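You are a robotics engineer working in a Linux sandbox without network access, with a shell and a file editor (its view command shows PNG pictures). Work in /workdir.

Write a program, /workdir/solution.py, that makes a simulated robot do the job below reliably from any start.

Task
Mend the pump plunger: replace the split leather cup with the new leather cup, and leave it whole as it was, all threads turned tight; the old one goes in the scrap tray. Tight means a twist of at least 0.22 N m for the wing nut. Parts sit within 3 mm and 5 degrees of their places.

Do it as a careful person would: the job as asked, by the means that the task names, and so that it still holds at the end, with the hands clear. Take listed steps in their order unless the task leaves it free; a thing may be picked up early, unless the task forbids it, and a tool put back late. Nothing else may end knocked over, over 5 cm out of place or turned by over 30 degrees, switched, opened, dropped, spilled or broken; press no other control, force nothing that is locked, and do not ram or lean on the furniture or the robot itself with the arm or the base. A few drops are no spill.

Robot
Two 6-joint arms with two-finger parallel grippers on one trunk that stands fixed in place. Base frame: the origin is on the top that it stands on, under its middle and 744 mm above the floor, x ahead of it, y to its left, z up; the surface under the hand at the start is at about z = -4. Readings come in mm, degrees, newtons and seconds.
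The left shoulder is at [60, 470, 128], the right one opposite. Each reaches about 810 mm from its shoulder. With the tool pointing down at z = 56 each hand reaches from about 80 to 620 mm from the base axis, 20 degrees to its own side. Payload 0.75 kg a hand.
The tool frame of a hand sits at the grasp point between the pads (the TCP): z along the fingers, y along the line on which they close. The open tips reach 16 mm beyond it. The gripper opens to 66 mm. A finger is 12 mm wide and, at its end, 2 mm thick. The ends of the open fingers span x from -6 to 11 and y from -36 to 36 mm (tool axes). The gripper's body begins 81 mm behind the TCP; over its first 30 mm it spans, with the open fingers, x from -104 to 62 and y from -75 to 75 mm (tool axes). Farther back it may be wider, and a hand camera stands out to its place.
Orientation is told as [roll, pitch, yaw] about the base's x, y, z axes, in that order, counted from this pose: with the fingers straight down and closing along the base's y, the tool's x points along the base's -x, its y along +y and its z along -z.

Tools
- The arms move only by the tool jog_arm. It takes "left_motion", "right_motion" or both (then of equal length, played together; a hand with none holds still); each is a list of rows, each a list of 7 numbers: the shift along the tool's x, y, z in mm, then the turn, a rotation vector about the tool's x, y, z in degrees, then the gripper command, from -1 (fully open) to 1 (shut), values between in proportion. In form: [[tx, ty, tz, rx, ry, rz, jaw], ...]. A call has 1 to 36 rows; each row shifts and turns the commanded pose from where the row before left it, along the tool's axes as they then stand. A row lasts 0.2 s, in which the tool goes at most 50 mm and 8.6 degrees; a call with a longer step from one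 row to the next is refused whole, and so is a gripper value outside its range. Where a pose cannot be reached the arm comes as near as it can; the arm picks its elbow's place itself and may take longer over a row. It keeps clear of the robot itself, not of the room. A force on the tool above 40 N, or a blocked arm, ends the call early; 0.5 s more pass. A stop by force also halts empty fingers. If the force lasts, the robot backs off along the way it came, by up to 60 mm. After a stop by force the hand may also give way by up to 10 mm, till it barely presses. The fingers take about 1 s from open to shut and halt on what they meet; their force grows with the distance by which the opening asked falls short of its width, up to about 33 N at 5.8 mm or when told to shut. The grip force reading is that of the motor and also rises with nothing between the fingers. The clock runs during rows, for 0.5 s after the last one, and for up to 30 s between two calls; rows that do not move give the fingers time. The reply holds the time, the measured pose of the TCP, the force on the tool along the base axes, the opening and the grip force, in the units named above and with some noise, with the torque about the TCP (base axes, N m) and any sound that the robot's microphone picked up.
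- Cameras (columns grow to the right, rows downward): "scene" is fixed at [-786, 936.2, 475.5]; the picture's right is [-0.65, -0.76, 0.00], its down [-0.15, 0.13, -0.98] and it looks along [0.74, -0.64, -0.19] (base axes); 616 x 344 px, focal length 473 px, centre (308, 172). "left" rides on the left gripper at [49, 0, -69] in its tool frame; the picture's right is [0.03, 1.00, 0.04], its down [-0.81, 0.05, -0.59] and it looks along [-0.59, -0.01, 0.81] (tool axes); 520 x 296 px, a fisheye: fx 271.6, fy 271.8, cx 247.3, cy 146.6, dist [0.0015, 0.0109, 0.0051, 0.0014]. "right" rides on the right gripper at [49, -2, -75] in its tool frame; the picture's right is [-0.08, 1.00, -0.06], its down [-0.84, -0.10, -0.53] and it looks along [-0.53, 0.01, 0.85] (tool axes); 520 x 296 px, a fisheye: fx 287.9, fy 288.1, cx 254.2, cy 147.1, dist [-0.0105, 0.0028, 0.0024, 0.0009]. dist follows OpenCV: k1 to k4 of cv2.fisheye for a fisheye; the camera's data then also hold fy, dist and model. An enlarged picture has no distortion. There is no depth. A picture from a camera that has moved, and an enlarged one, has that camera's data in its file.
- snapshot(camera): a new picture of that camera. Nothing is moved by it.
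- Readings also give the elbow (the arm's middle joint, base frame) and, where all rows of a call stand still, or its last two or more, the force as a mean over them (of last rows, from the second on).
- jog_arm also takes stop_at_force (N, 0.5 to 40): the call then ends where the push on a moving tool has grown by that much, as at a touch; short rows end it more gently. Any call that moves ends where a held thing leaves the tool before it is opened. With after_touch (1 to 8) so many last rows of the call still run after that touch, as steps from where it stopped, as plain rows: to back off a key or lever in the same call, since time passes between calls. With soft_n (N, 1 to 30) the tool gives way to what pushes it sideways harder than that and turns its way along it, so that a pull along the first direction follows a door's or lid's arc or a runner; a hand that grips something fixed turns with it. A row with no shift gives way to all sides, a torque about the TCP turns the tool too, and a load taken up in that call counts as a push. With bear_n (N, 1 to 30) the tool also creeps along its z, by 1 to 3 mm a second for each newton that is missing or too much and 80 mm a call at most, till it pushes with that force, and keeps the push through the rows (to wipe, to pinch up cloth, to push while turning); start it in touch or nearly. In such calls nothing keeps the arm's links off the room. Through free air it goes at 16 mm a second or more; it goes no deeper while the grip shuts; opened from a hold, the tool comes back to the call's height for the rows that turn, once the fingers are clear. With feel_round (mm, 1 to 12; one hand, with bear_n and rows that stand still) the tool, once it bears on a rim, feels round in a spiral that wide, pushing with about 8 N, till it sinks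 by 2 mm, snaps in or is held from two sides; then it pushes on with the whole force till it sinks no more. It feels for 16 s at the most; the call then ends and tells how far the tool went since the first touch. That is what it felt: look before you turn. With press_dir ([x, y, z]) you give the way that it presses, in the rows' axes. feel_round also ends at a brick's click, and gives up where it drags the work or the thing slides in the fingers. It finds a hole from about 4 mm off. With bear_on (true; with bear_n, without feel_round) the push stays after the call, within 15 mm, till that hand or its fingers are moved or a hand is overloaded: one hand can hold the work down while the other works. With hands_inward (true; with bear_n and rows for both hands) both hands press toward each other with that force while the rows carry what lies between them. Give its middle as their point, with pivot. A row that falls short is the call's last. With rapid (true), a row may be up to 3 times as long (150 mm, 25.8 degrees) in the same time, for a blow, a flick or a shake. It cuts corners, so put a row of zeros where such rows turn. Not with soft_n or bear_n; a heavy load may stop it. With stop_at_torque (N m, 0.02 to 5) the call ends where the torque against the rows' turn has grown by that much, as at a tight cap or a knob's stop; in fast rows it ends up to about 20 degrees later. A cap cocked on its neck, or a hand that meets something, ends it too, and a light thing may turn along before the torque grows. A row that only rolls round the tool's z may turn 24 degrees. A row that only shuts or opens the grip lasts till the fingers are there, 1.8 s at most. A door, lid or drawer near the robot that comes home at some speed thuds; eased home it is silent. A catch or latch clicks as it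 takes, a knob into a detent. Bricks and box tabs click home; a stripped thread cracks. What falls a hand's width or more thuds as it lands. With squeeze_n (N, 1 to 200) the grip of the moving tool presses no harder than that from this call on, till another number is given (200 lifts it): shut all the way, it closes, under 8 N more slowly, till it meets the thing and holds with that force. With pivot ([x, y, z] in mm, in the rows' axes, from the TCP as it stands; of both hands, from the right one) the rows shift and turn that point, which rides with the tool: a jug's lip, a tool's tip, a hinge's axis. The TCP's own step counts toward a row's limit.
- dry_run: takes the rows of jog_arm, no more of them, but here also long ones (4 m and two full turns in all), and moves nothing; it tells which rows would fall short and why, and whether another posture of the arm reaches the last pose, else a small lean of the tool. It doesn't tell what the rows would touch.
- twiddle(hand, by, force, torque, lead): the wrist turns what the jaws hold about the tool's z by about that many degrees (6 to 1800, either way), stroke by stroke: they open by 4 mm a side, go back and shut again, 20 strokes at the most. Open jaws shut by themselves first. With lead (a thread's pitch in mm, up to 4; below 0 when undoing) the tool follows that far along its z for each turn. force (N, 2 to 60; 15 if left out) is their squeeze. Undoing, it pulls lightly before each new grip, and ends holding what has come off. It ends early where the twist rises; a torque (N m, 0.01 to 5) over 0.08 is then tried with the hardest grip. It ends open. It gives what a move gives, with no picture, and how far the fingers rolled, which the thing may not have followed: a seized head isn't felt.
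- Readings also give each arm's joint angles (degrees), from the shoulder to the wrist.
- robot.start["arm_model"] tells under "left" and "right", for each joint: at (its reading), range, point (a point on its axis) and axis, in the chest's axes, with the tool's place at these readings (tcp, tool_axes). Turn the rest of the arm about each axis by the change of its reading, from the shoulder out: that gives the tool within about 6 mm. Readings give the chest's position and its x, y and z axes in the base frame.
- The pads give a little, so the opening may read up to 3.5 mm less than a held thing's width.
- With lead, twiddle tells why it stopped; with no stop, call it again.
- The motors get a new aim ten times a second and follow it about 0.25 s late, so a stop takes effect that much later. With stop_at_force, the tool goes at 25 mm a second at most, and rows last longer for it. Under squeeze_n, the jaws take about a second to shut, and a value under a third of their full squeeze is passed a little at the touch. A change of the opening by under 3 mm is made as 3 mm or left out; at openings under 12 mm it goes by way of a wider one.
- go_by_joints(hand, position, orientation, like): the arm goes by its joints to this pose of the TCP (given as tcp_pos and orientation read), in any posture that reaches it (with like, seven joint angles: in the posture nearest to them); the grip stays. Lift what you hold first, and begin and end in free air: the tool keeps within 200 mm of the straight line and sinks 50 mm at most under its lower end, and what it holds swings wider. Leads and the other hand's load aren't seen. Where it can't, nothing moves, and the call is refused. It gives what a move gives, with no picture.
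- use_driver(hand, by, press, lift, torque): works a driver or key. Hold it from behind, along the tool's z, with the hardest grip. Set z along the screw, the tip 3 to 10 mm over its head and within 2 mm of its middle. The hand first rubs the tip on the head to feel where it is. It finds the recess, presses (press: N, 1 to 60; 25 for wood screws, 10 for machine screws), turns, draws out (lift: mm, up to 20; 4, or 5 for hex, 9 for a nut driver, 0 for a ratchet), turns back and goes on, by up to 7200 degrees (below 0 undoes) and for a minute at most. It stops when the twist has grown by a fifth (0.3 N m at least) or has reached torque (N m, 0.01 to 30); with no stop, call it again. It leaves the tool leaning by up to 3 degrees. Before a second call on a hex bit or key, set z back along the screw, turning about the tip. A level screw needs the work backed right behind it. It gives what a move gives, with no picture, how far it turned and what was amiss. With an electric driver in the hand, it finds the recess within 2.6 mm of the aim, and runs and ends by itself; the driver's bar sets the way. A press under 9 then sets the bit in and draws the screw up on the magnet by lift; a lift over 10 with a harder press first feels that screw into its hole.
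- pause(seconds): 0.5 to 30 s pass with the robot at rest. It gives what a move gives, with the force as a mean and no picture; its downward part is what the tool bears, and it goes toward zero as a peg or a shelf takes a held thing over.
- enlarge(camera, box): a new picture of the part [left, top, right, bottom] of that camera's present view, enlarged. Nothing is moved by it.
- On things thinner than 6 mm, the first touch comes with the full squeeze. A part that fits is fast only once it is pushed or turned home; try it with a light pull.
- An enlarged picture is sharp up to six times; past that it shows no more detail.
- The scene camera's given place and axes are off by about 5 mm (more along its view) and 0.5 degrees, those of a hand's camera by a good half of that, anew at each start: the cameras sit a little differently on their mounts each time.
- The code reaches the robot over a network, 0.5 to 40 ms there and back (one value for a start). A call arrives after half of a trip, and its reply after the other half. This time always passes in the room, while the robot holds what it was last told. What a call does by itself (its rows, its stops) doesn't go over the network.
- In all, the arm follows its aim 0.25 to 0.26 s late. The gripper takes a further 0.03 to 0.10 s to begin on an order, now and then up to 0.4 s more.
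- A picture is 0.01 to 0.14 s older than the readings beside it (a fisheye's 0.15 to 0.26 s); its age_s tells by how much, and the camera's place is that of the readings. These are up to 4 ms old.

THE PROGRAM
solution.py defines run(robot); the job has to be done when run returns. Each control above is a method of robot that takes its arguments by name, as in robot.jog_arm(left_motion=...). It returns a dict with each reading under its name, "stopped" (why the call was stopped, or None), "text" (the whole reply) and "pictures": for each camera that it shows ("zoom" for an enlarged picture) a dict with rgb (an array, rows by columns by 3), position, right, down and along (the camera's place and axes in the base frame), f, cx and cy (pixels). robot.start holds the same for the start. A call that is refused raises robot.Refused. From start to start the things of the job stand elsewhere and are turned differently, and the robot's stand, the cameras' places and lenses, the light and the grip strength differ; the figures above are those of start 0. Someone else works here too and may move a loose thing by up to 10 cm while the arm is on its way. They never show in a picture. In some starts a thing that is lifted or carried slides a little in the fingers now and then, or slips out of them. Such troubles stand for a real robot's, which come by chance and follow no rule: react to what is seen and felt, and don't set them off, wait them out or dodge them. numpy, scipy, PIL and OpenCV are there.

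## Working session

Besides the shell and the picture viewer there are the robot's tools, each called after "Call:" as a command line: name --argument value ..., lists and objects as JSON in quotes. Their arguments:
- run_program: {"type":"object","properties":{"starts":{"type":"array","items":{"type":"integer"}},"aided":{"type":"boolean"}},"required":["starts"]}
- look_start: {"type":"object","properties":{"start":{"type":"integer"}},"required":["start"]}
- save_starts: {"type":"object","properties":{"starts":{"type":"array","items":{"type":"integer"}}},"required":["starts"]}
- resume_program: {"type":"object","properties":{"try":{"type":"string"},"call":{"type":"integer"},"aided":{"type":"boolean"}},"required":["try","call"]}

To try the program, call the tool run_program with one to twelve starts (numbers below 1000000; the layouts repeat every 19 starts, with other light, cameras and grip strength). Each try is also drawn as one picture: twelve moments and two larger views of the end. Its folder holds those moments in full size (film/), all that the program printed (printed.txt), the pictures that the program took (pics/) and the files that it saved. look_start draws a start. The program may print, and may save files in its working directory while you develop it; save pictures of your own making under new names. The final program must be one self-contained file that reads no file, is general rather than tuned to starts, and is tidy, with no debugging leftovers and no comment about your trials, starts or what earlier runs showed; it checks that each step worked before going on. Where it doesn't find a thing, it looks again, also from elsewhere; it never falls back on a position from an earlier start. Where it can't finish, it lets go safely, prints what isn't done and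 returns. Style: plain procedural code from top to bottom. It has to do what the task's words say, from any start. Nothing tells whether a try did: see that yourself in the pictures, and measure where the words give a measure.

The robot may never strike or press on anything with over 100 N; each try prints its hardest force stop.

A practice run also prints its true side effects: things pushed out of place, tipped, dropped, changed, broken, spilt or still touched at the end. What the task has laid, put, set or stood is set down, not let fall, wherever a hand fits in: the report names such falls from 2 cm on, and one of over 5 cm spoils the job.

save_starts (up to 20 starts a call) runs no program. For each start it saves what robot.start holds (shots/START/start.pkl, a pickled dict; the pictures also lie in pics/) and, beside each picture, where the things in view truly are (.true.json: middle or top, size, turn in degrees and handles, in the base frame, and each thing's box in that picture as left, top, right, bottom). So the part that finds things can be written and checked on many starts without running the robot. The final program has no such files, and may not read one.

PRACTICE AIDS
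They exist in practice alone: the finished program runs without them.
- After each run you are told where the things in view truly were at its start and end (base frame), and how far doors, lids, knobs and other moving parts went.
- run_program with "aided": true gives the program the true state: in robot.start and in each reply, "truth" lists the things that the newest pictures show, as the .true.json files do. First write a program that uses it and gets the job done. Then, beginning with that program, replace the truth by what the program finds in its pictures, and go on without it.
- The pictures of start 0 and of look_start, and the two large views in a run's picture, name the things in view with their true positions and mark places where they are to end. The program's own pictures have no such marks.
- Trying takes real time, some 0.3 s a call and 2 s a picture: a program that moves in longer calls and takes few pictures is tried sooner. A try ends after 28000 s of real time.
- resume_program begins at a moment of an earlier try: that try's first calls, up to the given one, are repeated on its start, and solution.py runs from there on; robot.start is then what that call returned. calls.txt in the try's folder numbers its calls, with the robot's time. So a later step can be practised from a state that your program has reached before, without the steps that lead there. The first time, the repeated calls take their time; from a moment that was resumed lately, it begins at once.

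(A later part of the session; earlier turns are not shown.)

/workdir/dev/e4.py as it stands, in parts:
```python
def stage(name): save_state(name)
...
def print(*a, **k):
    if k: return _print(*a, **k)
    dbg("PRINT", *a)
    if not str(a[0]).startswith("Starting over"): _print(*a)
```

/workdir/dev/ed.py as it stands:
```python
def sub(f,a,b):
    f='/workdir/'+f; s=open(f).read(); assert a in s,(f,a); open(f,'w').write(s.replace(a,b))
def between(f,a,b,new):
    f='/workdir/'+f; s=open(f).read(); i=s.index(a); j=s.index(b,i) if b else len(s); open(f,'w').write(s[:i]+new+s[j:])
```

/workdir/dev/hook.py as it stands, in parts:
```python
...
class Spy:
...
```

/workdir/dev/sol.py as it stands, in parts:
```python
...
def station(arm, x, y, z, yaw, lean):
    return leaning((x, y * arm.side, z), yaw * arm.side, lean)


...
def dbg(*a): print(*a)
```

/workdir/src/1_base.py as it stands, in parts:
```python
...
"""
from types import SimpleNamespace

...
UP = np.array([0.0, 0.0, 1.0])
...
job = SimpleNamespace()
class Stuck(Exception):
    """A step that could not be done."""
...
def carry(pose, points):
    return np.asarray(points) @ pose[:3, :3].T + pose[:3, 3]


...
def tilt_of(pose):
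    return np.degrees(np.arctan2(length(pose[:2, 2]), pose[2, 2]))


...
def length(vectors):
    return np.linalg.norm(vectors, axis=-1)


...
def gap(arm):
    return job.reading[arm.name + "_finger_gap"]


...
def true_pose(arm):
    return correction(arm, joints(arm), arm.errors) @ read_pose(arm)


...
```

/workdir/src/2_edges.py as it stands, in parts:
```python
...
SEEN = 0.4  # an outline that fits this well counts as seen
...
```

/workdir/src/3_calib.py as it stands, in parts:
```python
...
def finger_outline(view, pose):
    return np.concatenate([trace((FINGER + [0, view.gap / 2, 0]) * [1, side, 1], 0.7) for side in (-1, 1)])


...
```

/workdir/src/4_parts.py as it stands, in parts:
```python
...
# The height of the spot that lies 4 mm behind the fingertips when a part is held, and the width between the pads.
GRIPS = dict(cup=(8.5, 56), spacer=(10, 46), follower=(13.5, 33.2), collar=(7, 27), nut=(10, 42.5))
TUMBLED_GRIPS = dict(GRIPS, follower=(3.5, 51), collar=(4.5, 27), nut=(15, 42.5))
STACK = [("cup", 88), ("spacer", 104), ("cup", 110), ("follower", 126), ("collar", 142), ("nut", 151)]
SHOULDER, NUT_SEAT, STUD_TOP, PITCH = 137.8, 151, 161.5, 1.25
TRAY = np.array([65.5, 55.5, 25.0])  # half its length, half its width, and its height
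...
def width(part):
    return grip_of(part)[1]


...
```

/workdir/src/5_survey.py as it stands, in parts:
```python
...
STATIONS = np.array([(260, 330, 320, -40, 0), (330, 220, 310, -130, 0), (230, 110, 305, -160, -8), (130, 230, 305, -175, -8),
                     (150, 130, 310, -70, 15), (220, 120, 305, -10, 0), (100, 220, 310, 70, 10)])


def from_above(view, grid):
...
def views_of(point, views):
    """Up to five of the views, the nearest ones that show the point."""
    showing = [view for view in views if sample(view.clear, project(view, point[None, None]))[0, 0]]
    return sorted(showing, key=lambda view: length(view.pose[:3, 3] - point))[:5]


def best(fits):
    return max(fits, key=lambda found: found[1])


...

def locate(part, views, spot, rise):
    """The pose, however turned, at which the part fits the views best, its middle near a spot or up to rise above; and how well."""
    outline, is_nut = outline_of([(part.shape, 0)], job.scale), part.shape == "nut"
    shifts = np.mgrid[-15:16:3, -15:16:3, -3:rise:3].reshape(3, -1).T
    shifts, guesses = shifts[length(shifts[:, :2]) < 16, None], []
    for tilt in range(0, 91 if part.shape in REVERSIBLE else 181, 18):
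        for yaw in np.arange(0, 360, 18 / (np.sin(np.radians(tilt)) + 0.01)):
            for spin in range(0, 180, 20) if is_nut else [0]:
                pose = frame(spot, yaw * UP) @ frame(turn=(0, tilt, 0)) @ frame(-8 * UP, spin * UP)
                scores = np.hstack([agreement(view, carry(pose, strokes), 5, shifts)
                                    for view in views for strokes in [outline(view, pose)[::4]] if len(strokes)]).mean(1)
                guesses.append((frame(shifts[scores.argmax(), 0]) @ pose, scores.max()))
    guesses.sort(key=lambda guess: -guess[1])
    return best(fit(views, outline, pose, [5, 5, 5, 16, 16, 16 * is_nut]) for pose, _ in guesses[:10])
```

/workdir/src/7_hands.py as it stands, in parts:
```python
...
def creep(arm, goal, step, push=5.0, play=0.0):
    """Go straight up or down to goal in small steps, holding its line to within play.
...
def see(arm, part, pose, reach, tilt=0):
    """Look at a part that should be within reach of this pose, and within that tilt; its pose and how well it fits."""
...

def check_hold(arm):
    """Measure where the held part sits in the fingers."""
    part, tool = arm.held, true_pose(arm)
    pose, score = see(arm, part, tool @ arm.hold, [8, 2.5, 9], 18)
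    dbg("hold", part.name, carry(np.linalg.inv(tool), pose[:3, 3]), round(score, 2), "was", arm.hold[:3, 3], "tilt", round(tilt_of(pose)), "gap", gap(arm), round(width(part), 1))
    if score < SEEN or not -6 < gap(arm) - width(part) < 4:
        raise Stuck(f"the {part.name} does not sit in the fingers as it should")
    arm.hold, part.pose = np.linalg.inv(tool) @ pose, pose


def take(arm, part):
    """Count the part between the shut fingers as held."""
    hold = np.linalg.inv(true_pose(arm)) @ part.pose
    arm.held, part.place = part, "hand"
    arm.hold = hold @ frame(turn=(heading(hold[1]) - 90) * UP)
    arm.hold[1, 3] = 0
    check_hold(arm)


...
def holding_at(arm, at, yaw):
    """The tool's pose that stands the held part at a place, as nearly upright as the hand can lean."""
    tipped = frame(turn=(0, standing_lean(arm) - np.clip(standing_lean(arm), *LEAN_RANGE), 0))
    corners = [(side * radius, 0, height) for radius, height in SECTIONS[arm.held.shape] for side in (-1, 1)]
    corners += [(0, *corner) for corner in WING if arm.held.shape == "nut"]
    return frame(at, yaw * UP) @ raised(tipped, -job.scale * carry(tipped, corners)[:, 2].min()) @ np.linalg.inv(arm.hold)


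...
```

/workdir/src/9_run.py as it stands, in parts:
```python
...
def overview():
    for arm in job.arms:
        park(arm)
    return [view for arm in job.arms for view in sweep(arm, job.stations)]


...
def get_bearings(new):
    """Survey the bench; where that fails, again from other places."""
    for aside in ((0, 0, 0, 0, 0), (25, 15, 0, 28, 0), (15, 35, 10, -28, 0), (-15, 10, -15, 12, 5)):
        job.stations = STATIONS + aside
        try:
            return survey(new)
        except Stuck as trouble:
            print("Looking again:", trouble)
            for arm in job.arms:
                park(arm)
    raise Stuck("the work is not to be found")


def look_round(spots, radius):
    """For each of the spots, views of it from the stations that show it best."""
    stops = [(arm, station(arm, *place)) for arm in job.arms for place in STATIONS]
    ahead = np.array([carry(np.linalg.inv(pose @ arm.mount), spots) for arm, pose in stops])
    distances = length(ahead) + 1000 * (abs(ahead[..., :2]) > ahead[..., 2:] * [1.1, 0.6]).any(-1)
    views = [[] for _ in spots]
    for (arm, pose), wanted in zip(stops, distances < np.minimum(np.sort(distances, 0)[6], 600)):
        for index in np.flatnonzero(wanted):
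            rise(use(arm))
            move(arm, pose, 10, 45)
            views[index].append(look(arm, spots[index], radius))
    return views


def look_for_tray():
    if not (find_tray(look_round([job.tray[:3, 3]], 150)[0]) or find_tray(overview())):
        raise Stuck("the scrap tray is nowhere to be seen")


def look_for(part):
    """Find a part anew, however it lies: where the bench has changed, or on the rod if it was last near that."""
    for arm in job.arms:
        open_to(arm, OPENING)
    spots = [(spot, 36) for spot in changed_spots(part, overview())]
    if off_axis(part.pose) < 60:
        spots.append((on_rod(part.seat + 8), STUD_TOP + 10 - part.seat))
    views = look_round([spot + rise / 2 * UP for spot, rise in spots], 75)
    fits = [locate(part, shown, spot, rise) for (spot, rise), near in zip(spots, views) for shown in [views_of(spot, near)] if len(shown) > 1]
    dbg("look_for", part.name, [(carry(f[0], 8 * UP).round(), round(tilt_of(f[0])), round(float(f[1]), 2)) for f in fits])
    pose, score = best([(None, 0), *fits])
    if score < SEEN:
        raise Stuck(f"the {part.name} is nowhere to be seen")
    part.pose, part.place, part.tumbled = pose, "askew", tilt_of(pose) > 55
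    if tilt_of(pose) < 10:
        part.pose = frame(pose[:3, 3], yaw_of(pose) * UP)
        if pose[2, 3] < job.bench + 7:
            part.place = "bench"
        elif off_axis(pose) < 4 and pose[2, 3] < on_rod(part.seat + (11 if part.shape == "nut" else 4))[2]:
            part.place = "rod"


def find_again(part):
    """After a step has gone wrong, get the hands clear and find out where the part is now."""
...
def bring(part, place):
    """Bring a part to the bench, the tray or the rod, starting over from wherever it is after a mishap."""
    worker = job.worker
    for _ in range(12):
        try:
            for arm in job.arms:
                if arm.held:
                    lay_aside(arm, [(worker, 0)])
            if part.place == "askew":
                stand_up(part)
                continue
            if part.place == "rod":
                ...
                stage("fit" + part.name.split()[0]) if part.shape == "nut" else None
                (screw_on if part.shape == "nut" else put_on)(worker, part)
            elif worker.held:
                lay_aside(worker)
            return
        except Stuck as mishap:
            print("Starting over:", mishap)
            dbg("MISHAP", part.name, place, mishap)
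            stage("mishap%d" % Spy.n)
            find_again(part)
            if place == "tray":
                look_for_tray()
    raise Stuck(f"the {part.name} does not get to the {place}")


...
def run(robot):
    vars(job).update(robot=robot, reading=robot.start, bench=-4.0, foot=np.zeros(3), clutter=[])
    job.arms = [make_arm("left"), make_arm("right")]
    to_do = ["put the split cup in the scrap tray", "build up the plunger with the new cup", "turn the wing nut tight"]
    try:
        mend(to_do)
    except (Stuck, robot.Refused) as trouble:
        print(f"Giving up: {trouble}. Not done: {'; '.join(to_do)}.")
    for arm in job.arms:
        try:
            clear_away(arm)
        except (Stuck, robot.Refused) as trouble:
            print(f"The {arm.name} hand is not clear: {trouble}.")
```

```bash
cd /workdir && cat src/2_edges.py src/3_calib.py; echo ------; cat dev/hook.py; echo -----; cat dev/e4.py; echo -----; cat dev/e10.py; echo ----; cat dev/ed.py; cat dev/lg.sh dev/tl.sh dev/ms.sh
```

```text
# ---------------------------------------------------------------- laying outlines on pictures

SEEN = 0.4  # an outline that fits this well counts as seen


def edge_field(view, blur):
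    """For each pixel, how clear an edge is there (0 to 1) times the cosine and sine of twice its direction."""
    if blur not in view.fields:
        image = cv2.GaussianBlur(np.sqrt(view.rgb + np.float32(8)), (0, 0), blur)
        across, down = (cv2.Sobel(image, -1, *order, scale=blur / 8) for order in ((1, 0), (0, 1)))
        field = np.dstack([(across ** 2 - down ** 2).sum(2), (2 * across * down).sum(2)])
        strength = np.sqrt(length(field))[..., None] + 1e-6
        view.fields[blur] = field / (strength * (strength + 0.04 + 2 * np.median(strength[::4, ::4])))
    return view.fields[blur]


def trace(corners, spacing=1.0):
    """Short strokes (n x 2 x 3) along the lines from corner to corner."""
    corners, strokes = np.array(corners, float), []
    for start, end in zip(corners, corners[1:]):
        count = max(1, round(length(end - start) / spacing))
        shares = (np.arange(count)[:, None] + [0.5, 0.6]) / count
        strokes.append(start + shares[..., None] * (end - start))
    return np.concatenate(strokes)


def agreement(view, strokes, blur, shifts=np.zeros((1, 1, 3))):
    """How well each stroke lies on an edge of the view, for each of the shifts."""
    ends = project(view, strokes)
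    twice = 2 * np.arctan2(*(ends[:, 1] - ends[:, 0]).T[::-1])
    found = sample(edge_field(view, blur), project(view, strokes[:, 0] + shifts))
    return -found[..., 0] * np.cos(twice) - found[..., 1] * np.sin(twice)


def fit(views, outline, pose, reach):
    """The pose near the given one at which outline(view, pose) lies best on the views' edges, and how well.

    reach tells how far to search along and about each of the pose's own axes.
    """
    reach = np.r_[reach, np.zeros(6 - len(reach))]
    ways = np.diag(reach)[reach > 0]
    place, step = np.zeros(len(ways)), None
    while step is None or step > 0.2:
        now = pose @ frame(*(place @ ways).reshape(2, 3))
        if step is None or step > 1.5:
            outlines = [outline(view, now) for view in views]
        seen = [(view, carry(now, strokes), (ways[:, None, :3] + np.cross(np.radians(ways[:, None, 3:]), strokes[:, 0])) @ now[:3, :3].T)
                for view, strokes in zip(views, outlines) if len(strokes)]
        count = sum(map(len, outlines))
        if count < 12:
            return now, 0.0
        crossing = []
        for view, strokes, rates in seen:
            start, end = project(view, strokes[:, 0]), project(view, strokes[:, 1])
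            normal = (end - start)[:, ::-1] * [1, -1] / (length(end - start)[:, None] + 1e-9)
            crossing.append(100 * ((project(view, strokes[:, 0] + rates / 100) - start) * normal).sum(2))
        axes, pixels, _ = np.linalg.svd(np.hstack(crossing) / np.sqrt(count), full_matrices=False)
        if step is None:
            step = max(2.0, 2 ** np.ceil(np.log2(np.prod(2 * np.maximum(pixels, 2)) / 6000) / len(ways)))
            spans = np.floor(pixels / step)
        else:
            step, spans = step / 2, np.full(len(ways), 2)
        grid = np.stack(np.meshgrid(*[np.arange(-span, span + 1) for span in spans]), -1).reshape(-1, len(ways))
        tries = (grid * step / (pixels + 1e-6)) @ axes.T
        tries = tries[(length(place + tries) <= 1) & (length(grid / np.maximum(spans, 1)) < 1.2)]
        scores = sum(agreement(view, strokes, max(1.0, 0.75 * step), np.tensordot(tries, rates, 1)).sum(1) for view, strokes, rates in seen)
        place = place + tries[scores.argmax()]
    return pose @ frame(*(place @ ways).reshape(2, 3)), scores.max() / count

# ---------------------------------------------------------------- calibration on the bench's grain

def plane(low, high, step, height):
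    x, y = np.meshgrid(np.arange(low[0], high[0], step), np.arange(low[1], high[1], step))
    return np.stack([x, y, np.full(x.shape, height)], -1)


def clear_of_fingers(view):
    """1 where the view shows the room, 0 where it shows the fingers."""
    mask = np.ones(view.rgb.shape[:2], np.uint8)
    for side in (-1, 1):
        corners = np.r_[FINGER, [(-16, 3.8, -34), (20, 21, -34), (-20, 0, -60), (-20, 40, -60)]]
        corners = project(view, carry(tool_of(view), (corners + [0, view.gap / 2 - 0.5, 0]) * [1, side, 1]))
        cv2.fillConvexPoly(mask, cv2.convexHull(corners.astype(np.int32)), 0)
    return mask


def finger_outline(view, pose):
    return np.concatenate([trace((FINGER + [0, view.gap / 2, 0]) * [1, side, 1], 0.7) for side in (-1, 1)])


def find_marks(view):
    """Marks of the bench, as rays in the camera's axes, with their looks as seen from straight above."""
    eye = view.pose[:3, 3]
    height, step = eye[2] - job.bench, 0.9
    middle = eye + view.pose[:3, 2] * 0.75 * height
    grid = plane(middle - 0.8 * height, middle + 0.8 * height, step, job.bench)
    pixels = project(view, grid)
    grey = np.log(sample(view.rgb, pixels).mean(2, dtype=np.float32) + 10)
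    grain = cv2.GaussianBlur(grey, (0, 0), 0.7) - cv2.GaussianBlur(grey, (0, 0), 5)
    grain = (128 + 127 * np.tanh(12 * grain)).astype(np.uint8)
    sift = cv2.SIFT_create(2500, contrastThreshold=0.01, edgeThreshold=12)
    found = sift.detect(grain, cv2.erode(sample(view.clear, pixels), np.ones((21, 21))))
    found, looks = sift.compute(grain, [cv2.KeyPoint(*at, size, 0, 1, octave) for at, size, octave in
                                        sorted({(k.pt, k.size, k.octave) for k in found if k.size < 12})])
    view.looks = looks
    view.spots = grid[0, 0] + step * np.array([(*k.pt, 0) for k in found]).reshape(-1, 3)
    view.rays = (view.spots - eye) @ view.pose[:3, :3]


def add_view(view):
    """Keep a view for the calibration, with the marks that it shares with the earlier ones."""
    find_marks(view)
    if len(view.spots) < 20:
        return
    for index, earlier in enumerate(job.views):
        pairs = np.array([(a.queryIdx, a.trainIdx) for a, b in cv2.BFMatcher().knnMatch(view.looks, earlier.looks, 2)
                          if a.distance < 0.8 * b.distance], int).reshape(-1, 2)
        pairs = pairs[length(view.spots[pairs[:, 0]] - earlier.spots[pairs[:, 1]]) < 130]
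        if len(pairs) < 12:
            continue
        agree = cv2.findHomography(view.spots[pairs[:, 0], :2], earlier.spots[pairs[:, 1], :2], cv2.RANSAC, 1.2)[1]
        pairs = pairs[agree.ravel() > 0]
        if len(pairs) >= 12:
            job.matches += [(len(job.views), index, *view.rays[a], *earlier.rays[b]) for a, b in pairs[::len(pairs) // 80 + 1]]
    job.views.append(view)


def calibrate(views):
    """Fit the errors of both arms and the bench's height, so that every mark lies in one place in all views."""
    for view in views:
        add_view(view)
    matches = np.array(job.matches)
    if len(matches) < 200:
        raise Stuck("the hand cameras show too little of the bench to calibrate the arms")
    spread = np.r_[0.8, 0.8, 0.8, 3, 3, 3, 0.02, 0.02, 0.5, 0.5, 0.3, 0.3, 0.3, 3, 3, 3, 0.3, 0.3, 0.3]
    spread = np.r_[spread, spread, 20]

    def misses(values, scale):
        errors = dict(left=values[:19], right=values[19:38])
        poses = np.array([place_view(view, errors[view.arm.name]) for view in job.views])
        spots = []
        for index, rays in ((matches[:, 0], matches[:, 2:5]), (matches[:, 1], matches[:, 5:8])):
            pose = poses[index.astype(int)]
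            rays = np.einsum("nij,nj->ni", pose[:, :3, :3], rays)
            spots.append(pose[:, :2, 3] + rays[:, :2] * ((values[38] - pose[:, 2, 3]) / rays[:, 2])[:, None])
        apart = spots[0] - spots[1]
        job.scatter = np.median(length(apart))
        tips = [(carry(arm.mount @ mount_error(arm, errors[arm.name]), arm.tips) - TIP * UP) / 0.05 for arm in job.arms]
        return np.r_[(apart / np.sqrt(1 + (length(apart)[:, None] / scale) ** 2)).ravel(), values / spread, np.ravel(tips)]

    values = np.r_[job.arms[0].errors, job.arms[1].errors, job.bench]
    for scale in (100, 8, 1):
        values = least_squares(misses, values, args=(scale,), x_scale=spread, max_nfev=8, ftol=1e-4).x
    job.arms[0].errors, job.arms[1].errors, job.bench = values[:19], values[19:38], values[38]
    for view in job.views:
        view.pose = place_view(view, view.arm.errors)
    if job.scatter > 1.5:
        raise Stuck("the arms could not be calibrated")


------

# ======== dev hooks
import pickle, time, traceback, copy
np.set_printoptions(precision=2, suppress=True, linewidth=220)
def dbg(*a):
    with open("dbg.txt", "a") as f: print("[%d %.0f]" % (Spy.n, job.reading.get("time", 0) if hasattr(job,"reading") else 0), *a, file=f)
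class Spy:
    n = 0; truth = None; nview = 0
    def __init__(s, robot):
        s.r = robot; s.start = robot.start; s.Refused = robot.Refused; Spy.truth = robot.start.get("truth")
    def __getattr__(s, name):
        def f(**kw):
            r = getattr(s.r, name)(**kw); Spy.n += 1
            if r.get("truth"): Spy.truth = r["truth"]
            if name not in ("enlarge", "snapshot", "dry_run"):
                h = "left" if "left_motion" in kw or kw.get("hand") == "left" else "right"
                odd = [l for l in r["text"].split("\n") if not l.startswith(("left_", "right_", "chest", "time", "left joints allow", "right joints allow", "stops so far"))]
                with open("moves.txt", "a") as o:
                    m = np.array(kw.get(h + "_motion", np.zeros((1, 7))))
                    print(Spy.n, r["time"], h[0], len(m), m.sum(0)[:6].round(1), round(m[-1, 6],2), "->", r[h + "_tcp_pos"], r[h + "_orientation"], "F", r[h + "_wrist_force"], "Tz", r[h + "_torque"][2], "gap", r[h + "_finger_gap"], r[h + "_grip_force"], *odd, file=o)
                if odd: dbg("ODD", odd)
            return r
        return f
_look = look
def look(arm, at, radius):
    v = _look(arm, at, radius)
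    v.n = Spy.n
    d = {k: x for k, x in vars(v).items() if k not in ("arm", "clear")}
    d.update(hand=arm.name, errors=arm.errors.copy(), truth=Spy.truth, tool=true_pose(arm), at=np.array(at), bench=getattr(job,"bench",None), scale=getattr(job,"scale",None))
    d["rgb"] = cv2.imencode(".png", v.rgb)[1]
    pickle.dump(d, open("v%04d.pkl" % Spy.n, "wb"))
    return v
def truth(name):
    return [t for t in Spy.truth or [] if t["name"] == name]
def szoom(p, w=40):
    sc = job.first["pictures"]["scene"]
    d = np.array(p) - sc["position"]; z = d @ sc["along"]
    u, v = sc["cx"] + sc["f"] * (d @ sc["right"]) / z, sc["cy"] + sc["f"] * (d @ sc["down"]) / z
    return job.robot.enlarge(camera="scene", box=[u - w, v - w * .55, u + w, v + w * .55])
def begin(robot):
    job.robot = Spy(robot); job.reading = job.first = robot.start
    pickle.dump(dict(robot.start), open("start.pkl", "wb"))
    job.arms = [make_arm("left"), make_arm("right")]
def save_state(name):
    d = {k: v for k, v in vars(job).items() if k not in ("robot",)}
    for v in job.views: v.fields = {}
    pickle.dump((d, Spy.n, Spy.truth), open("state_%s.pkl" % name, "wb")); dbg("STATE", name, Spy.n)
def load_state(robot, f):
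    d, n, t = pickle.load(open(f, "rb")); vars(job).update(d); job.robot = Spy(robot); Spy.n = n; Spy.truth = t
    pickle.dump(dict(job.first), open("start.pkl", "wb"))
def all_truth():
    import glob
    T = {}
    for f in sorted(glob.glob("v*.pkl")):
        for t in pickle.load(open(f, "rb"))["truth"] or []:
            n = t["name"]
            if n == "leather cup" and t["centre"][2] < 30: n = "new"
            T.setdefault(n, t)
    return T
def observer(other, nut):
    h = heading(nut - other.points[0]); d = np.array([np.cos(np.radians(h)), np.sin(np.radians(h)), 0])
    move(other, leaning(nut - 250 * d + 0 * UP, h, 30), 5)
-----
def stage(name): save_state(name)
_run = run
def run(robot):
    job.first = robot.start
    pickle.dump(dict(robot.start), open("start.pkl", "wb"))
    try: _run(Spy(robot))
    except Exception: print(traceback.format_exc()[-400:])
    dbg("END")
_print = print
def print(*a, **k):
    if k: return _print(*a, **k)
    dbg("PRINT", *a)
    if not str(a[0]).startswith("Starting over"): _print(*a)
-----
_jog = jog
def jog(arm, steps, **options):
    if not hasattr(Spy, "rng"): Spy.rng = np.random.default_rng(int(job.first["pictures"]["left"]["rgb"].sum())); Spy.drops = 0
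    moving = np.abs(np.array(steps)[:, :3]).sum() > 1
    r = _jog(arm, steps, **options)
    if arm.held and moving and Spy.drops < 4 and Spy.rng.random() < (0.003 if len(steps) < 3 else 0.05):
        Spy.drops += 1; p = true_pose(arm) @ arm.hold
        dbg("INJECT", arm.held.name, "z", round(p[2, 3]), "off", round(off_axis(p)))
        job.robot.jog_arm(**{arm.name + "_motion": [[0] * 6 + [max(-1, 1 - (gap(arm) + 5) / 33)]] * 3})
        job.reading = job.robot.jog_arm(**{arm.name + "_motion": [[0] * 6 + [max(-1, 1 - (gap(arm) - 12) / 33)]] * 3})
        raise Stuck("injected")
    return r
----
def sub(f,a,b):
    f='/workdir/'+f; s=open(f).read(); assert a in s,(f,a); open(f,'w').write(s.replace(a,b))
def between(f,a,b,new):
    f='/workdir/'+f; s=open(f).read(); i=s.index(a); j=s.index(b,i) if b else len(s); open(f,'w').write(s[:i]+new+s[j:])
#!/bin/bash
# lg.sh run from to [exclude-regex] [width]
awk -F'[][ ]' -v a=$2 -v b=$3 '$2>=a && $2<=b' /workdir/runs/$1/dbg.txt | grep -v "creep\|PRINT\|STATE\|${4:-zzzz}" | sed 's/np.float64//g;s/array//g;s/  */ /g;s/(\([-0-9.]*\))/\1/g;s/\.0\?\([],]\)/\1/g' | cut -c1-${5:-200}
#!/bin/bash
# tl.sh folder n  -> last n non-creep debug lines
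grep -v "creep" /workdir/runs/$1/dbg.txt | sed 's/np.float64//g; s/  */ /g' | tail -${2:-5} | cut -c1-${3:-190}
#!/bin/bash
grep "MISHAP\|PRINT [GT]\|clings? 0\.[3-9]" /workdir/runs/$1*/dbg.txt | sed 's/np.float64//g; s/  */ /g; s/.*_start//; s/\/dbg.txt//; s/; the commanded.*//; s/MISHAP //' | cut -c1-${2:-130}
```

```bash
cd /workdir; grep -n "collar" runs/041_start103/dbg.txt | sed 's/np.float64//g; s/  */ /g' | cut -c1-170 | head -24
```

```text
75:[239 339] on rod? collar [ 0.07 -0.28 -0.35] 0.72
88:[252 350] take_off collar
90:[254 351] hold collar [ 1.29 0.53 13.97] 0.75 was [ 1.69 0. 13.85] tilt 0 gap 30.4 25.3
91:[254 351] PRINT Starting over: the collar does not sit in the fingers as it should
92:[254 351] MISHAP collar bench the collar does not sit in the fingers as it should
103:[348 462] look_for collar [(array([172., -20., 7.]), 84, 0.2), (array([273., 24., 134.]), 4, 0.63)]
104:[356 481] on rod? collar [ 0.95 -0.13 -0.75] 0.71
115:[367 490] take_off collar
117:[369 491] hold collar [ 1.62 0.3 18.54] 0.78 was [ 1.7 0. 18.32] tilt 0 gap 24.7 25.3
126:[377 496] hold collar [ 1.29 0.12 18.29] 0.79 was [ 1.62 0.3 18.54] tilt 0 gap 24.7 25.3
127:[377 496] lower collar left [186. 234. -5.65] 300 0.030034095978063825
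129:[383 505] hold collar [ 1.4 0.17 18.91] 0.8 was [ 1.29 0.12 18.29] tilt 0 gap 24.7 25.3
769:[1343 1529] pick_up collar left [184.43 233.31 -6.06] [36.96] 300 0
785:[1365 1550] hold collar [ 1.89 0.31 17.77] 0.77 was [ 2.26 0. 18.21] tilt 0 gap 24.7 25.3
787:[1367 1552] hold collar [ 2.14 0.2 18.07] 0.79 was [ 1.89 0.31 17.77] tilt 0 gap 24.4 25.3
789:[1373 1561] hold collar [ 2.15 0.24 17.94] 0.81 was [ 2.14 0.2 18.07] tilt 0 gap 24.4 25.3
793:[1377 1564] INJECT collar z 161 off 0
795:[1379 1566] MISHAP collar rod injected
798:[1466 1672] look_for collar [(array([285., 225., -2.]), 71, 0.39), (array([273., 24., 134.]), 4, 0.58)]
799:[1474 1690] on rod? collar [ 0.39 0.06 -0.55] 0.73
810:[1485 1699] take_off collar
812:[1487 1701] hold collar [ 1.65 1.04 15.92] 0.78 was [ 1.83 0. 15.75] tilt 0 gap 30.2 25.3
813:[1487 1701] PRINT Starting over: the collar does not sit in the fingers as it should
814:[1487 1701] MISHAP collar rod the collar does not sit in the fingers as it should
```

```bash
cd /workdir && sed -n '76,87p;800,809p' runs/041_start103/dbg.txt | sed 's/np.float64//g; s/  */ /g' | cut -c1-120; cat > dev/overs.py <<'E'
import re,glob,sys,numpy as np
out={}
for f in sorted(glob.glob('runs/%s*/dbg.txt'%sys.argv[1])):
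    L=open(f).read().split('\n')
    for i,l in enumerate(L):
        if '] take_off' in l:
            m=re.search(r'creep \[([^\]]*)\]',L[i-1])
            if m: out.setdefault(l.split('take_off ')[1],[]).append(float(m.group(1).split()[2]))
for k,v in out.items(): print(k,len(v),np.sort(v).round(1).tolist())
E
python3 dev/overs.py '0[34][0-9]' | cut -c1-420
```

```text
[241 342] creep [ 0.55 -0.88 -42.71 0.44 0.36 -0.06] 3.7 [3.3, -7.4, 2.4]
[242 342] creep [ -0.05 -0.39 -38.43 0.4 0.45 -0.02] 4.3 [4.1, -9.2, 5.3]
[243 343] creep [ 0.25 -0.51 -37.02 0.44 0.36 -0.01] 1.4 [0.2, -0.1, 2.3]
[244 344] creep [ -0.12 -0.13 -31.63 0.53 0.4 0.04] 5.4 [2.5, -5.6, 5.3]
[245 345] creep [ 0.38 0.54 -29.3 0.6 0.21 0.06] 2.3 [0.7, -2.3, 6.1]
[246 345] creep [ 0.65 -0.6 -22. 0.28 0.2 0.11] 7.3 [1.6, -4.3, 4.8]
[247 346] creep [ -0.03 -0. -17.82 0.15 0.25 0.14] 4.2 [0.9, -1.3, 4.6]
[248 347] creep [ 0.19 -0.32 -13.31 0.06 0.21 0.17] 4.5 [0.9, -2.0, 4.6]
[249 348] creep [ 0.1 0.05 -7.91 0.1 0.12 0.12] 5.4 [-1.7, 4.3, 1.3]
[250 348] creep [-0.57 0.04 -3.96 -0.16 -0.32 0.22] 3.9 [-1.2, -0.3, 4.1]
[251 349] creep [-0.76 -0.17 -1.38 -0.16 -0.32 0.24] 2.6 [0.9, -2.3, 5.0]
[252 350] creep [-1.57 -0.57 2.58 -0.25 -0.04 -0.22] 4.0 [2.1, -4.4, 4.6]
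[1476 1693] creep [ 1.14 -1.11 -39.35 0.05 -0.12 0.73] 4.8 [-4.8, 7.7, 0.0]
[1477 1693] creep [ -1.5 0.8 -36.41 0.52 0.07 0.57] 2.9 [0.1, -2.7, 4.6]
[1478 1694] creep [ -1.61 -0.33 -29.12 0. 0.07 0.12] 7.3 [4.6, -7.9, 4.6]
[1479 1695] creep [ -0.92 -0.34 -25.19 -0.09 0.04 0.15] 3.9 [4.9, -7.6, 5.4]
[1480 1696] creep [ -0.5 0.44 -21.3 0. 0.07 0.19] 3.9 [3.6, -5.4, 4.8]
[1481 1696] creep [ 0.18 0.18 -14.81 -0.09 0.04 0.24] 6.5 [4.8, -8.4, 3.1]
[1482 1697] creep [ -0.2 0.26 -10.92 -0.09 0.04 0.28] 3.9 [4.5, -7.8, 4.2]
[1483 1698] creep [ 0.01 0.24 -6.02 0.01 0.08 0.22] 4.9 [4.7, -7.3, 5.4]
[1484 1698] creep [ 0.01 0.23 -2.82 0.01 0.08 0.25] 3.2 [4.3, -5.6, 4.2]
[1485 1699] creep [ 0.52 0.32 0.91 -0.06 0.04 -0.22] 3.7 [4.5, -7.5, 4.6]
collar 0.4 2 [-0.4, -0.4]
follower -0.2 3 [0.2, 0.2, 0.2]
collar -1.2 3 [1.2, 1.2, 1.2]
follower -1.8 1 [1.8]
upper cup -0.5 2 [0.5, 0.5]
follower -0.3 1 [0.3]
upper cup 0.0 1 [-0.0]
collar 0.5 1 [-0.5]
follower -0.8 1 [0.8]
follower -2.0 1 [2.0]
upper cup 0.3 2 [-0.3, -0.3]
spacer -0.5 1 [0.5]
lower cup -0.1 2 [0.0, 0.2]
follower 0.4 1 [-0.4]
collar -0.5 1 [0.5]
follower 0.3 1 [-0.3]
spacer -1.0 2 [1.0, 1.0]
collar -0.9 1 [1.0]
follower -0.1 1 [0.1]
upper cup -1.1 1 [1.1]
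lower cup -0.5 1 [0.5]
collar -0.3 1 [0.3]
upper cup -0.9 1 [0.9]
collar -0.4 1 [0.4]
follower -0.9 1 [0.9]
upper cup -0.7 1 [0.7]
spacer 0.0 1 [-0.0]
lower cup -1.8 1 [1.8]
collar -0.8 1 [0.8]
upper cup -2.4 1 [2.4]
collar -1.5 1 [1.4]
follower 0.1 1 [-0.1]
upper cup -0.0 1 [0.0]
follower 52 [-0.4, -0.4, -0.4, -0.4, -0.4, -0.4, -0.3, -0.3, -0.3, -0.3, -0.2, -0.2, -0.2, -0.2, -0.2, -0.2, -0.2, -0.0, 0.0, 0.1, 0.1, 0.1, 0.1, 0.1, 0.1, 0.2, 0.2, 0.2, 0.3, 0.3, 0.3, 0.4, 0.4, 0.7, 0.7, 0.7, 0.8, 1.0, 1.0, 1.0, 1.0, 1.0, 1.1, 1.2, 1.3, 1.3, 1.4, 1.7, 1.7, 1.9, 2.1, 2.2]
collar 47 [-0.5, -0.5, -0.4, -0.4, -0.4, -0.4, -0.4, -0.3, -0.3, -0.2, -0.2, -0.2, -0.0, -0.0, 0.0, 0.0, 0.0, 0.1, 0.1, 0.1, 0.2, 0.2, 0.2, 0.3, 0.3, 0.4, 0.4, 0.4, 0.6, 0.6, 0.7, 0.7, 0.7, 0.8, 0.8, 0.8, 0.9, 1.0, 1.0, 1.0, 1.0, 1.0, 1.1, 1.4, 2.0, 2.5, 2.6]
upper cup 44 [-0.5, -0.4, -0.4, -0.4, -0.4, -0.3, -0.2, -0.2, -0.2, -0.1, -0.1, -0.0, -0.0, 0.0, 0.0, 0.1, 0.2, 0.2, 0.2, 0.3, 0.3, 0.4, 0.4, 0.4, 0.4, 0.5, 0.5, 0.5, 0.6, 0.8, 0.8, 0.8, 1.0, 1.0, 1.0, 1.0, 1.0, 1.1, 1.3, 1.5, 1.6, 1.8, 2.1, 2.2]
spacer 26 [-0.5, -0.5, -0.4, -0.4, -0.3, -0.3, -0.2, -0.1, -0.1, -0.1, 0.0, 0.0, 0.1, 0.2, 0.2, 0.3, 0.3, 0.4, 0.6, 0.7, 0.9, 0.9, 1.1, 1.4, 1.6, 3.9]
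lower cup 26 [-0.4, -0.4, -0.4, -0.3, -0.3, -0.2, -0.2, -0.1, -0.1, -0.1, -0.0, -0.0, 0.1, 0.2, 0.2, 0.3, 0.6, 0.6, 1.1, 1.3, 1.5, 1.6, 1.6, 1.9, 2.0, 2.4]
new cup 1 [0.3]
```

```bash
cd /workdir && cat > dev/overs.py <<'E'
import re,glob,sys,numpy as np
out={}
G={'collar':7,'follower':13.5,'spacer':10,'cup':8.5}
for f in sorted(glob.glob('runs/%s*/dbg.txt'%sys.argv[1])):
    L=open(f).read().split('\n'); s=None
    for i,l in enumerate(L):
        if '] measured' in l: s=float(l.split()[4])
        if ('] take_off' in l or '] seen' in l) and s:
            for l2 in L[i+1:i+40]:
                if 'MISHAP' in l2: break
                m=re.search(r'hold (.*?) \[([^\]]*)\]',l2)
                if m:
                    k=m.group(1).split()[-1]
                    if k in G: out.setdefault((k,'off' if 'take_off' in l else 'pick'),[]).append(12+G[k]*s-float(m.group(2).split()[2]))
                    break
for k,v in sorted(out.items()): print(k,len(v),np.percentile(v,[0,5,25,50,75,95,100]).round(1))
E
python3 dev/overs.py '0[34][17]'
```

```text
('collar', 'off') 28 [-1.5 -1.1 -0.4 -0.   0.8  2.8  4.6]
('collar', 'pick') 23 [0.2 0.2 0.9 1.3 1.8 2.1 2.3]
('cup', 'off') 37 [-1.4 -1.2 -0.5  0.1  0.8  2.   4.3]
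('cup', 'pick') 75 [-1.9 -0.9 -0.2  0.7  1.6  3.2 13.8]
('follower', 'off') 28 [-0.6 -0.5  0.4  1.1  1.5  2.1  2.4]
('follower', 'pick') 24 [-0.5 -0.4  0.4  1.   1.7  2.2 17. ]
('spacer', 'off') 10 [0.4 0.4 0.6 1.3 1.8 2.5 2.6]
('spacer', 'pick') 8 [-0.3 -0.2  0.2  0.3  0.5  1.2  1.6]
```

```bash
cd /workdir && cat > dev/p2.py <<'E'
from ed import *
sub('src/4_parts.py','collar=(7, 27)','collar=(7.5, 27)')
between('src/7_hands.py','def check_hold(arm):','def take(arm, part):','''def measure_hold(arm):
    """Measure where the held part sits in the fingers; tells whether it sits there as it should."""
    part, tool = arm.held, true_pose(arm)
    pose, score = see(arm, part, tool @ arm.hold, [8, 2.5, 9], 18)
    dbg("hold", part.name, carry(np.linalg.inv(tool), pose[:3, 3]), round(score, 2), "was", arm.hold[:3, 3], "tilt", round(tilt_of(pose)), "gap", gap(arm), round(width(part), 1))
    if score < SEEN or not -6 < gap(arm) - width(part) < 4:
        return False
    arm.hold, part.pose = np.linalg.inv(tool) @ pose, pose
    return True


def check_hold(arm):
    if not measure_hold(arm):
        raise Stuck(f"the {arm.held.name} does not sit in the fingers as it should")


''')
sub('src/7_hands.py','''    check_hold(arm)
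    if creep(arm, holding_at(arm, at - 2 * UP, yaw), 4, 4, play=1.5) > 7:''','''    sits_well = measure_hold(arm)
    if creep(arm, holding_at(arm, at - 2 * UP, yaw), 4, 4, play=1.5) > 7 and sits_well:''')
sub('src/5_survey.py','''(100, 220, 310, 70, 10)])
''','''(100, 220, 310, 70, 10)])
ASIDES = [(0, 0, 0, 0, 0), (25, 15, 0, 28, 0), (15, 35, 10, -28, 0), (-15, 10, -15, 12, 5)]  # added to these to look from elsewhere
''')
sub('src/9_run.py','for aside in ((0, 0, 0, 0, 0), (25, 15, 0, 28, 0), (15, 35, 10, -28, 0), (-15, 10, -15, 12, 5)):','for aside in ASIDES:')
sub('src/9_run.py','''    """For each of the spots, views of it from the stations that show it best."""
    stops = [(arm, station(arm, *place)) for arm in job.arms for place in STATIONS]''','''    """For each of the spots, views of it from the stations that show it best; these differ a little each time."""
    places = STATIONS + next(job.asides)
    stops = [(arm, station(arm, *place)) for arm in job.arms for place in places]''')
sub('src/9_run.py','clutter=[])','clutter=[], asides=cycle(ASIDES))')
sub('src/1_base.py','from types import','from itertools import cycle\nfrom types import')
sub('src/9_run.py','''    pose, score = best([(None, 0), *fits])
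    if score < SEEN:
        raise Stuck(f"the {part.name} is nowhere to be seen")
''','''    fits = [(pose, min(score, SURE) - length(pose[:2, 3] - part.pose[:2, 3]) / 10000) for pose, score in fits if score > SEEN]
    if not fits:
        raise Stuck(f"the {part.name} is nowhere to be seen")
    pose = best(fits)[0]
''')
sub('src/2_edges.py','SEEN = 0.4  # an outline that fits this well counts as seen','SEEN, SURE = 0.4, 0.55  # an outline that fits this well counts as seen, or as seen beyond doubt')
between('src/9_run.py','    worker = job.worker\n    for _ in range(12):','            for arm in job.arms:\n                if arm.held:','''    worker, in_doubt = job.worker, False
    for _ in range(12):
        try:
            if in_doubt:
                find_again(part)
                if place == "tray":
                    look_for_tray()
                in_doubt = False
''')
sub('src/9_run.py','''            stage("mishap%d" % Spy.n)
            find_again(part)
            if place == "tray":
                look_for_tray()
''','''            stage("mishap%d" % Spy.n)
            in_doubt = True
''')
E
cd dev && python3 p2.py && cd .. && ./mk.sh dev/e4.py && sed -n '/^def find_again/,/^def stand_up/p' src/9_run.py
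```

```text
def find_again(part):
    """After a step has gone wrong, get the hands clear and find out where the part is now."""
    for arm in job.arms:
        if arm.held and gap(arm) > width(part) - 8 and not is_supported(arm):
            return rise(arm)
        if arm.held:
            let_go(arm, "askew")
        elif arm.jaw > -1:
            open_to(arm, width(part) + 12)
        rise(arm)
    look_for(part)


def is_supported(arm):
    """Whether the held part stands on the bench or its seat, so that it may be let go."""
    pose = true_pose(arm) @ arm.hold
    return pose[2, 3] < (on_rod(arm.held.seat)[2] if off_axis(pose) < 6 else job.bench) + 9


# ---------------------------------------------------------------- the job

def stand_up(part):
```

```bash
cd /workdir && cat > mk.sh <<'E'
#!/bin/bash
# usage: ./mk.sh exp.py  (dev build)   or ./mk.sh (final build)
cd /workdir
if [ -n "$1" ]; then cat src/*.py dev/hook.py "$@" > solution.py; else cat src/*.py | grep -v '^ *\(dbg\|stage\)(' | cat -s | python3 dev/tidy.py > solution.py; python3 dev/unused.py; fi
(cat src/*.py; echo "def dbg(*a): print(*a)") > dev/sol.py
python3 -m py_compile solution.py
E
cat > dev/tidy.py <<'E'
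import sys,re
s=sys.stdin.read()
s=re.sub(r'\n\n+(def |class |# -----)',r'\n\n\n\1',s)
s=re.sub(r'(# -----[^\n]*)\n\n+',r'\1\n\n',s)
sys.stdout.write(s.rstrip('\n')+'\n')
E
cat > dev/unused.py <<'E'
import ast,re,builtins
src=open('/workdir/solution.py').read(); T=ast.parse(src)
loads=[n.id for n in ast.walk(T) if isinstance(n,ast.Name) and isinstance(n.ctx,ast.Load)]
top=set()
for n in T.body:
    if isinstance(n,(ast.FunctionDef,ast.ClassDef)): top.add(n.name)
    elif isinstance(n,ast.Assign): top|={m.id for t in n.targets for m in ast.walk(t) if isinstance(m,ast.Name)}
    elif isinstance(n,(ast.Import,ast.ImportFrom)): top|={a.asname or a.name for a in n.names}
print('unused top:',[t for t in top if t not in loads and t!='run'])
for f in T.body:
    if isinstance(f,ast.FunctionDef):
        st={n.id for n in ast.walk(f) if isinstance(n,ast.Name) and isinstance(n.ctx,ast.Store)}|{n.arg for n in ast.walk(f) if isinstance(n,ast.arg)}|{n.name for n in ast.walk(f) if isinstance(n,(ast.FunctionDef,ast.ExceptHandler)) and n is not f and n.name}
        ld={n.id for n in ast.walk(f) if isinstance(n,ast.Name) and isinstance(n.ctx,ast.Load)}
        if st-ld-{'_'}: print(f.name,'unused',st-ld-{'_'})
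        u=ld-st-top-set(dir(builtins))
        if u: print(f.name,'UNDEFINED',u)
        if st&top: print(f.name,'shadows',st&top)
at=[n for n in ast.walk(T) if isinstance(n,ast.Attribute)]
print('attrs never read:',{n.attr for n in at if isinstance(n.ctx,ast.Store)}-{n.attr for n in at if isinstance(n.ctx,ast.Load)})
print(len(src.split('\n')),'lines; longest',max(map(len,src.split('\n'))), '; over 130:',sum(len(l)>130 for l in src.split('\n')))
E
./mk.sh
```

```text
unused top: ['SHOULDER']
finger_outline unused {'pose'}
locate shadows {'rise'}
look_for shadows {'rise'}
attrs never read: set()
1479 lines; longest 153 ; over 130: 16
```

```bash
cd /workdir && cat > dev/p3.py <<'E'
from ed import *
sub('src/4_parts.py','SHOULDER, NUT_SEAT, STUD_TOP, PITCH = 137.8, 151, 161.5, 1.25','NUT_SEAT, STUD_TOP, PITCH = 151, 161.5, 1.25')
sub('src/5_survey.py','''def locate(part, views, spot, rise):
    """The pose, however turned, at which the part fits the views best, its middle near a spot or up to rise above; and how well."""''','''def locate(part, views, spot, above):
    """The part's best pose, however turned, with its middle near a spot or up to so far above it; and how well it fits."""''')
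sub('src/5_survey.py','-3:rise:3','-3:above:3')
between('src/9_run.py','    views = look_round([spot + rise','    dbg("look_for"','''    rounds = look_round([spot + above / 2 * UP for spot, above in spots], 75)
    rounds = [views_of(spot, views) for (spot, _), views in zip(spots, rounds)]
    fits = [locate(part, views, spot, above) for (spot, above), views in zip(spots, rounds) if len(views) > 1]
''')
sub('src/3_calib.py','def finger_outline(view, pose):','def finger_outline(view, _):')
E
cd dev && python3 p3.py && cd .. && ./mk.sh
```

```text
unused top: []
attrs never read: set()
1480 lines; longest 153 ; over 130: 14
```

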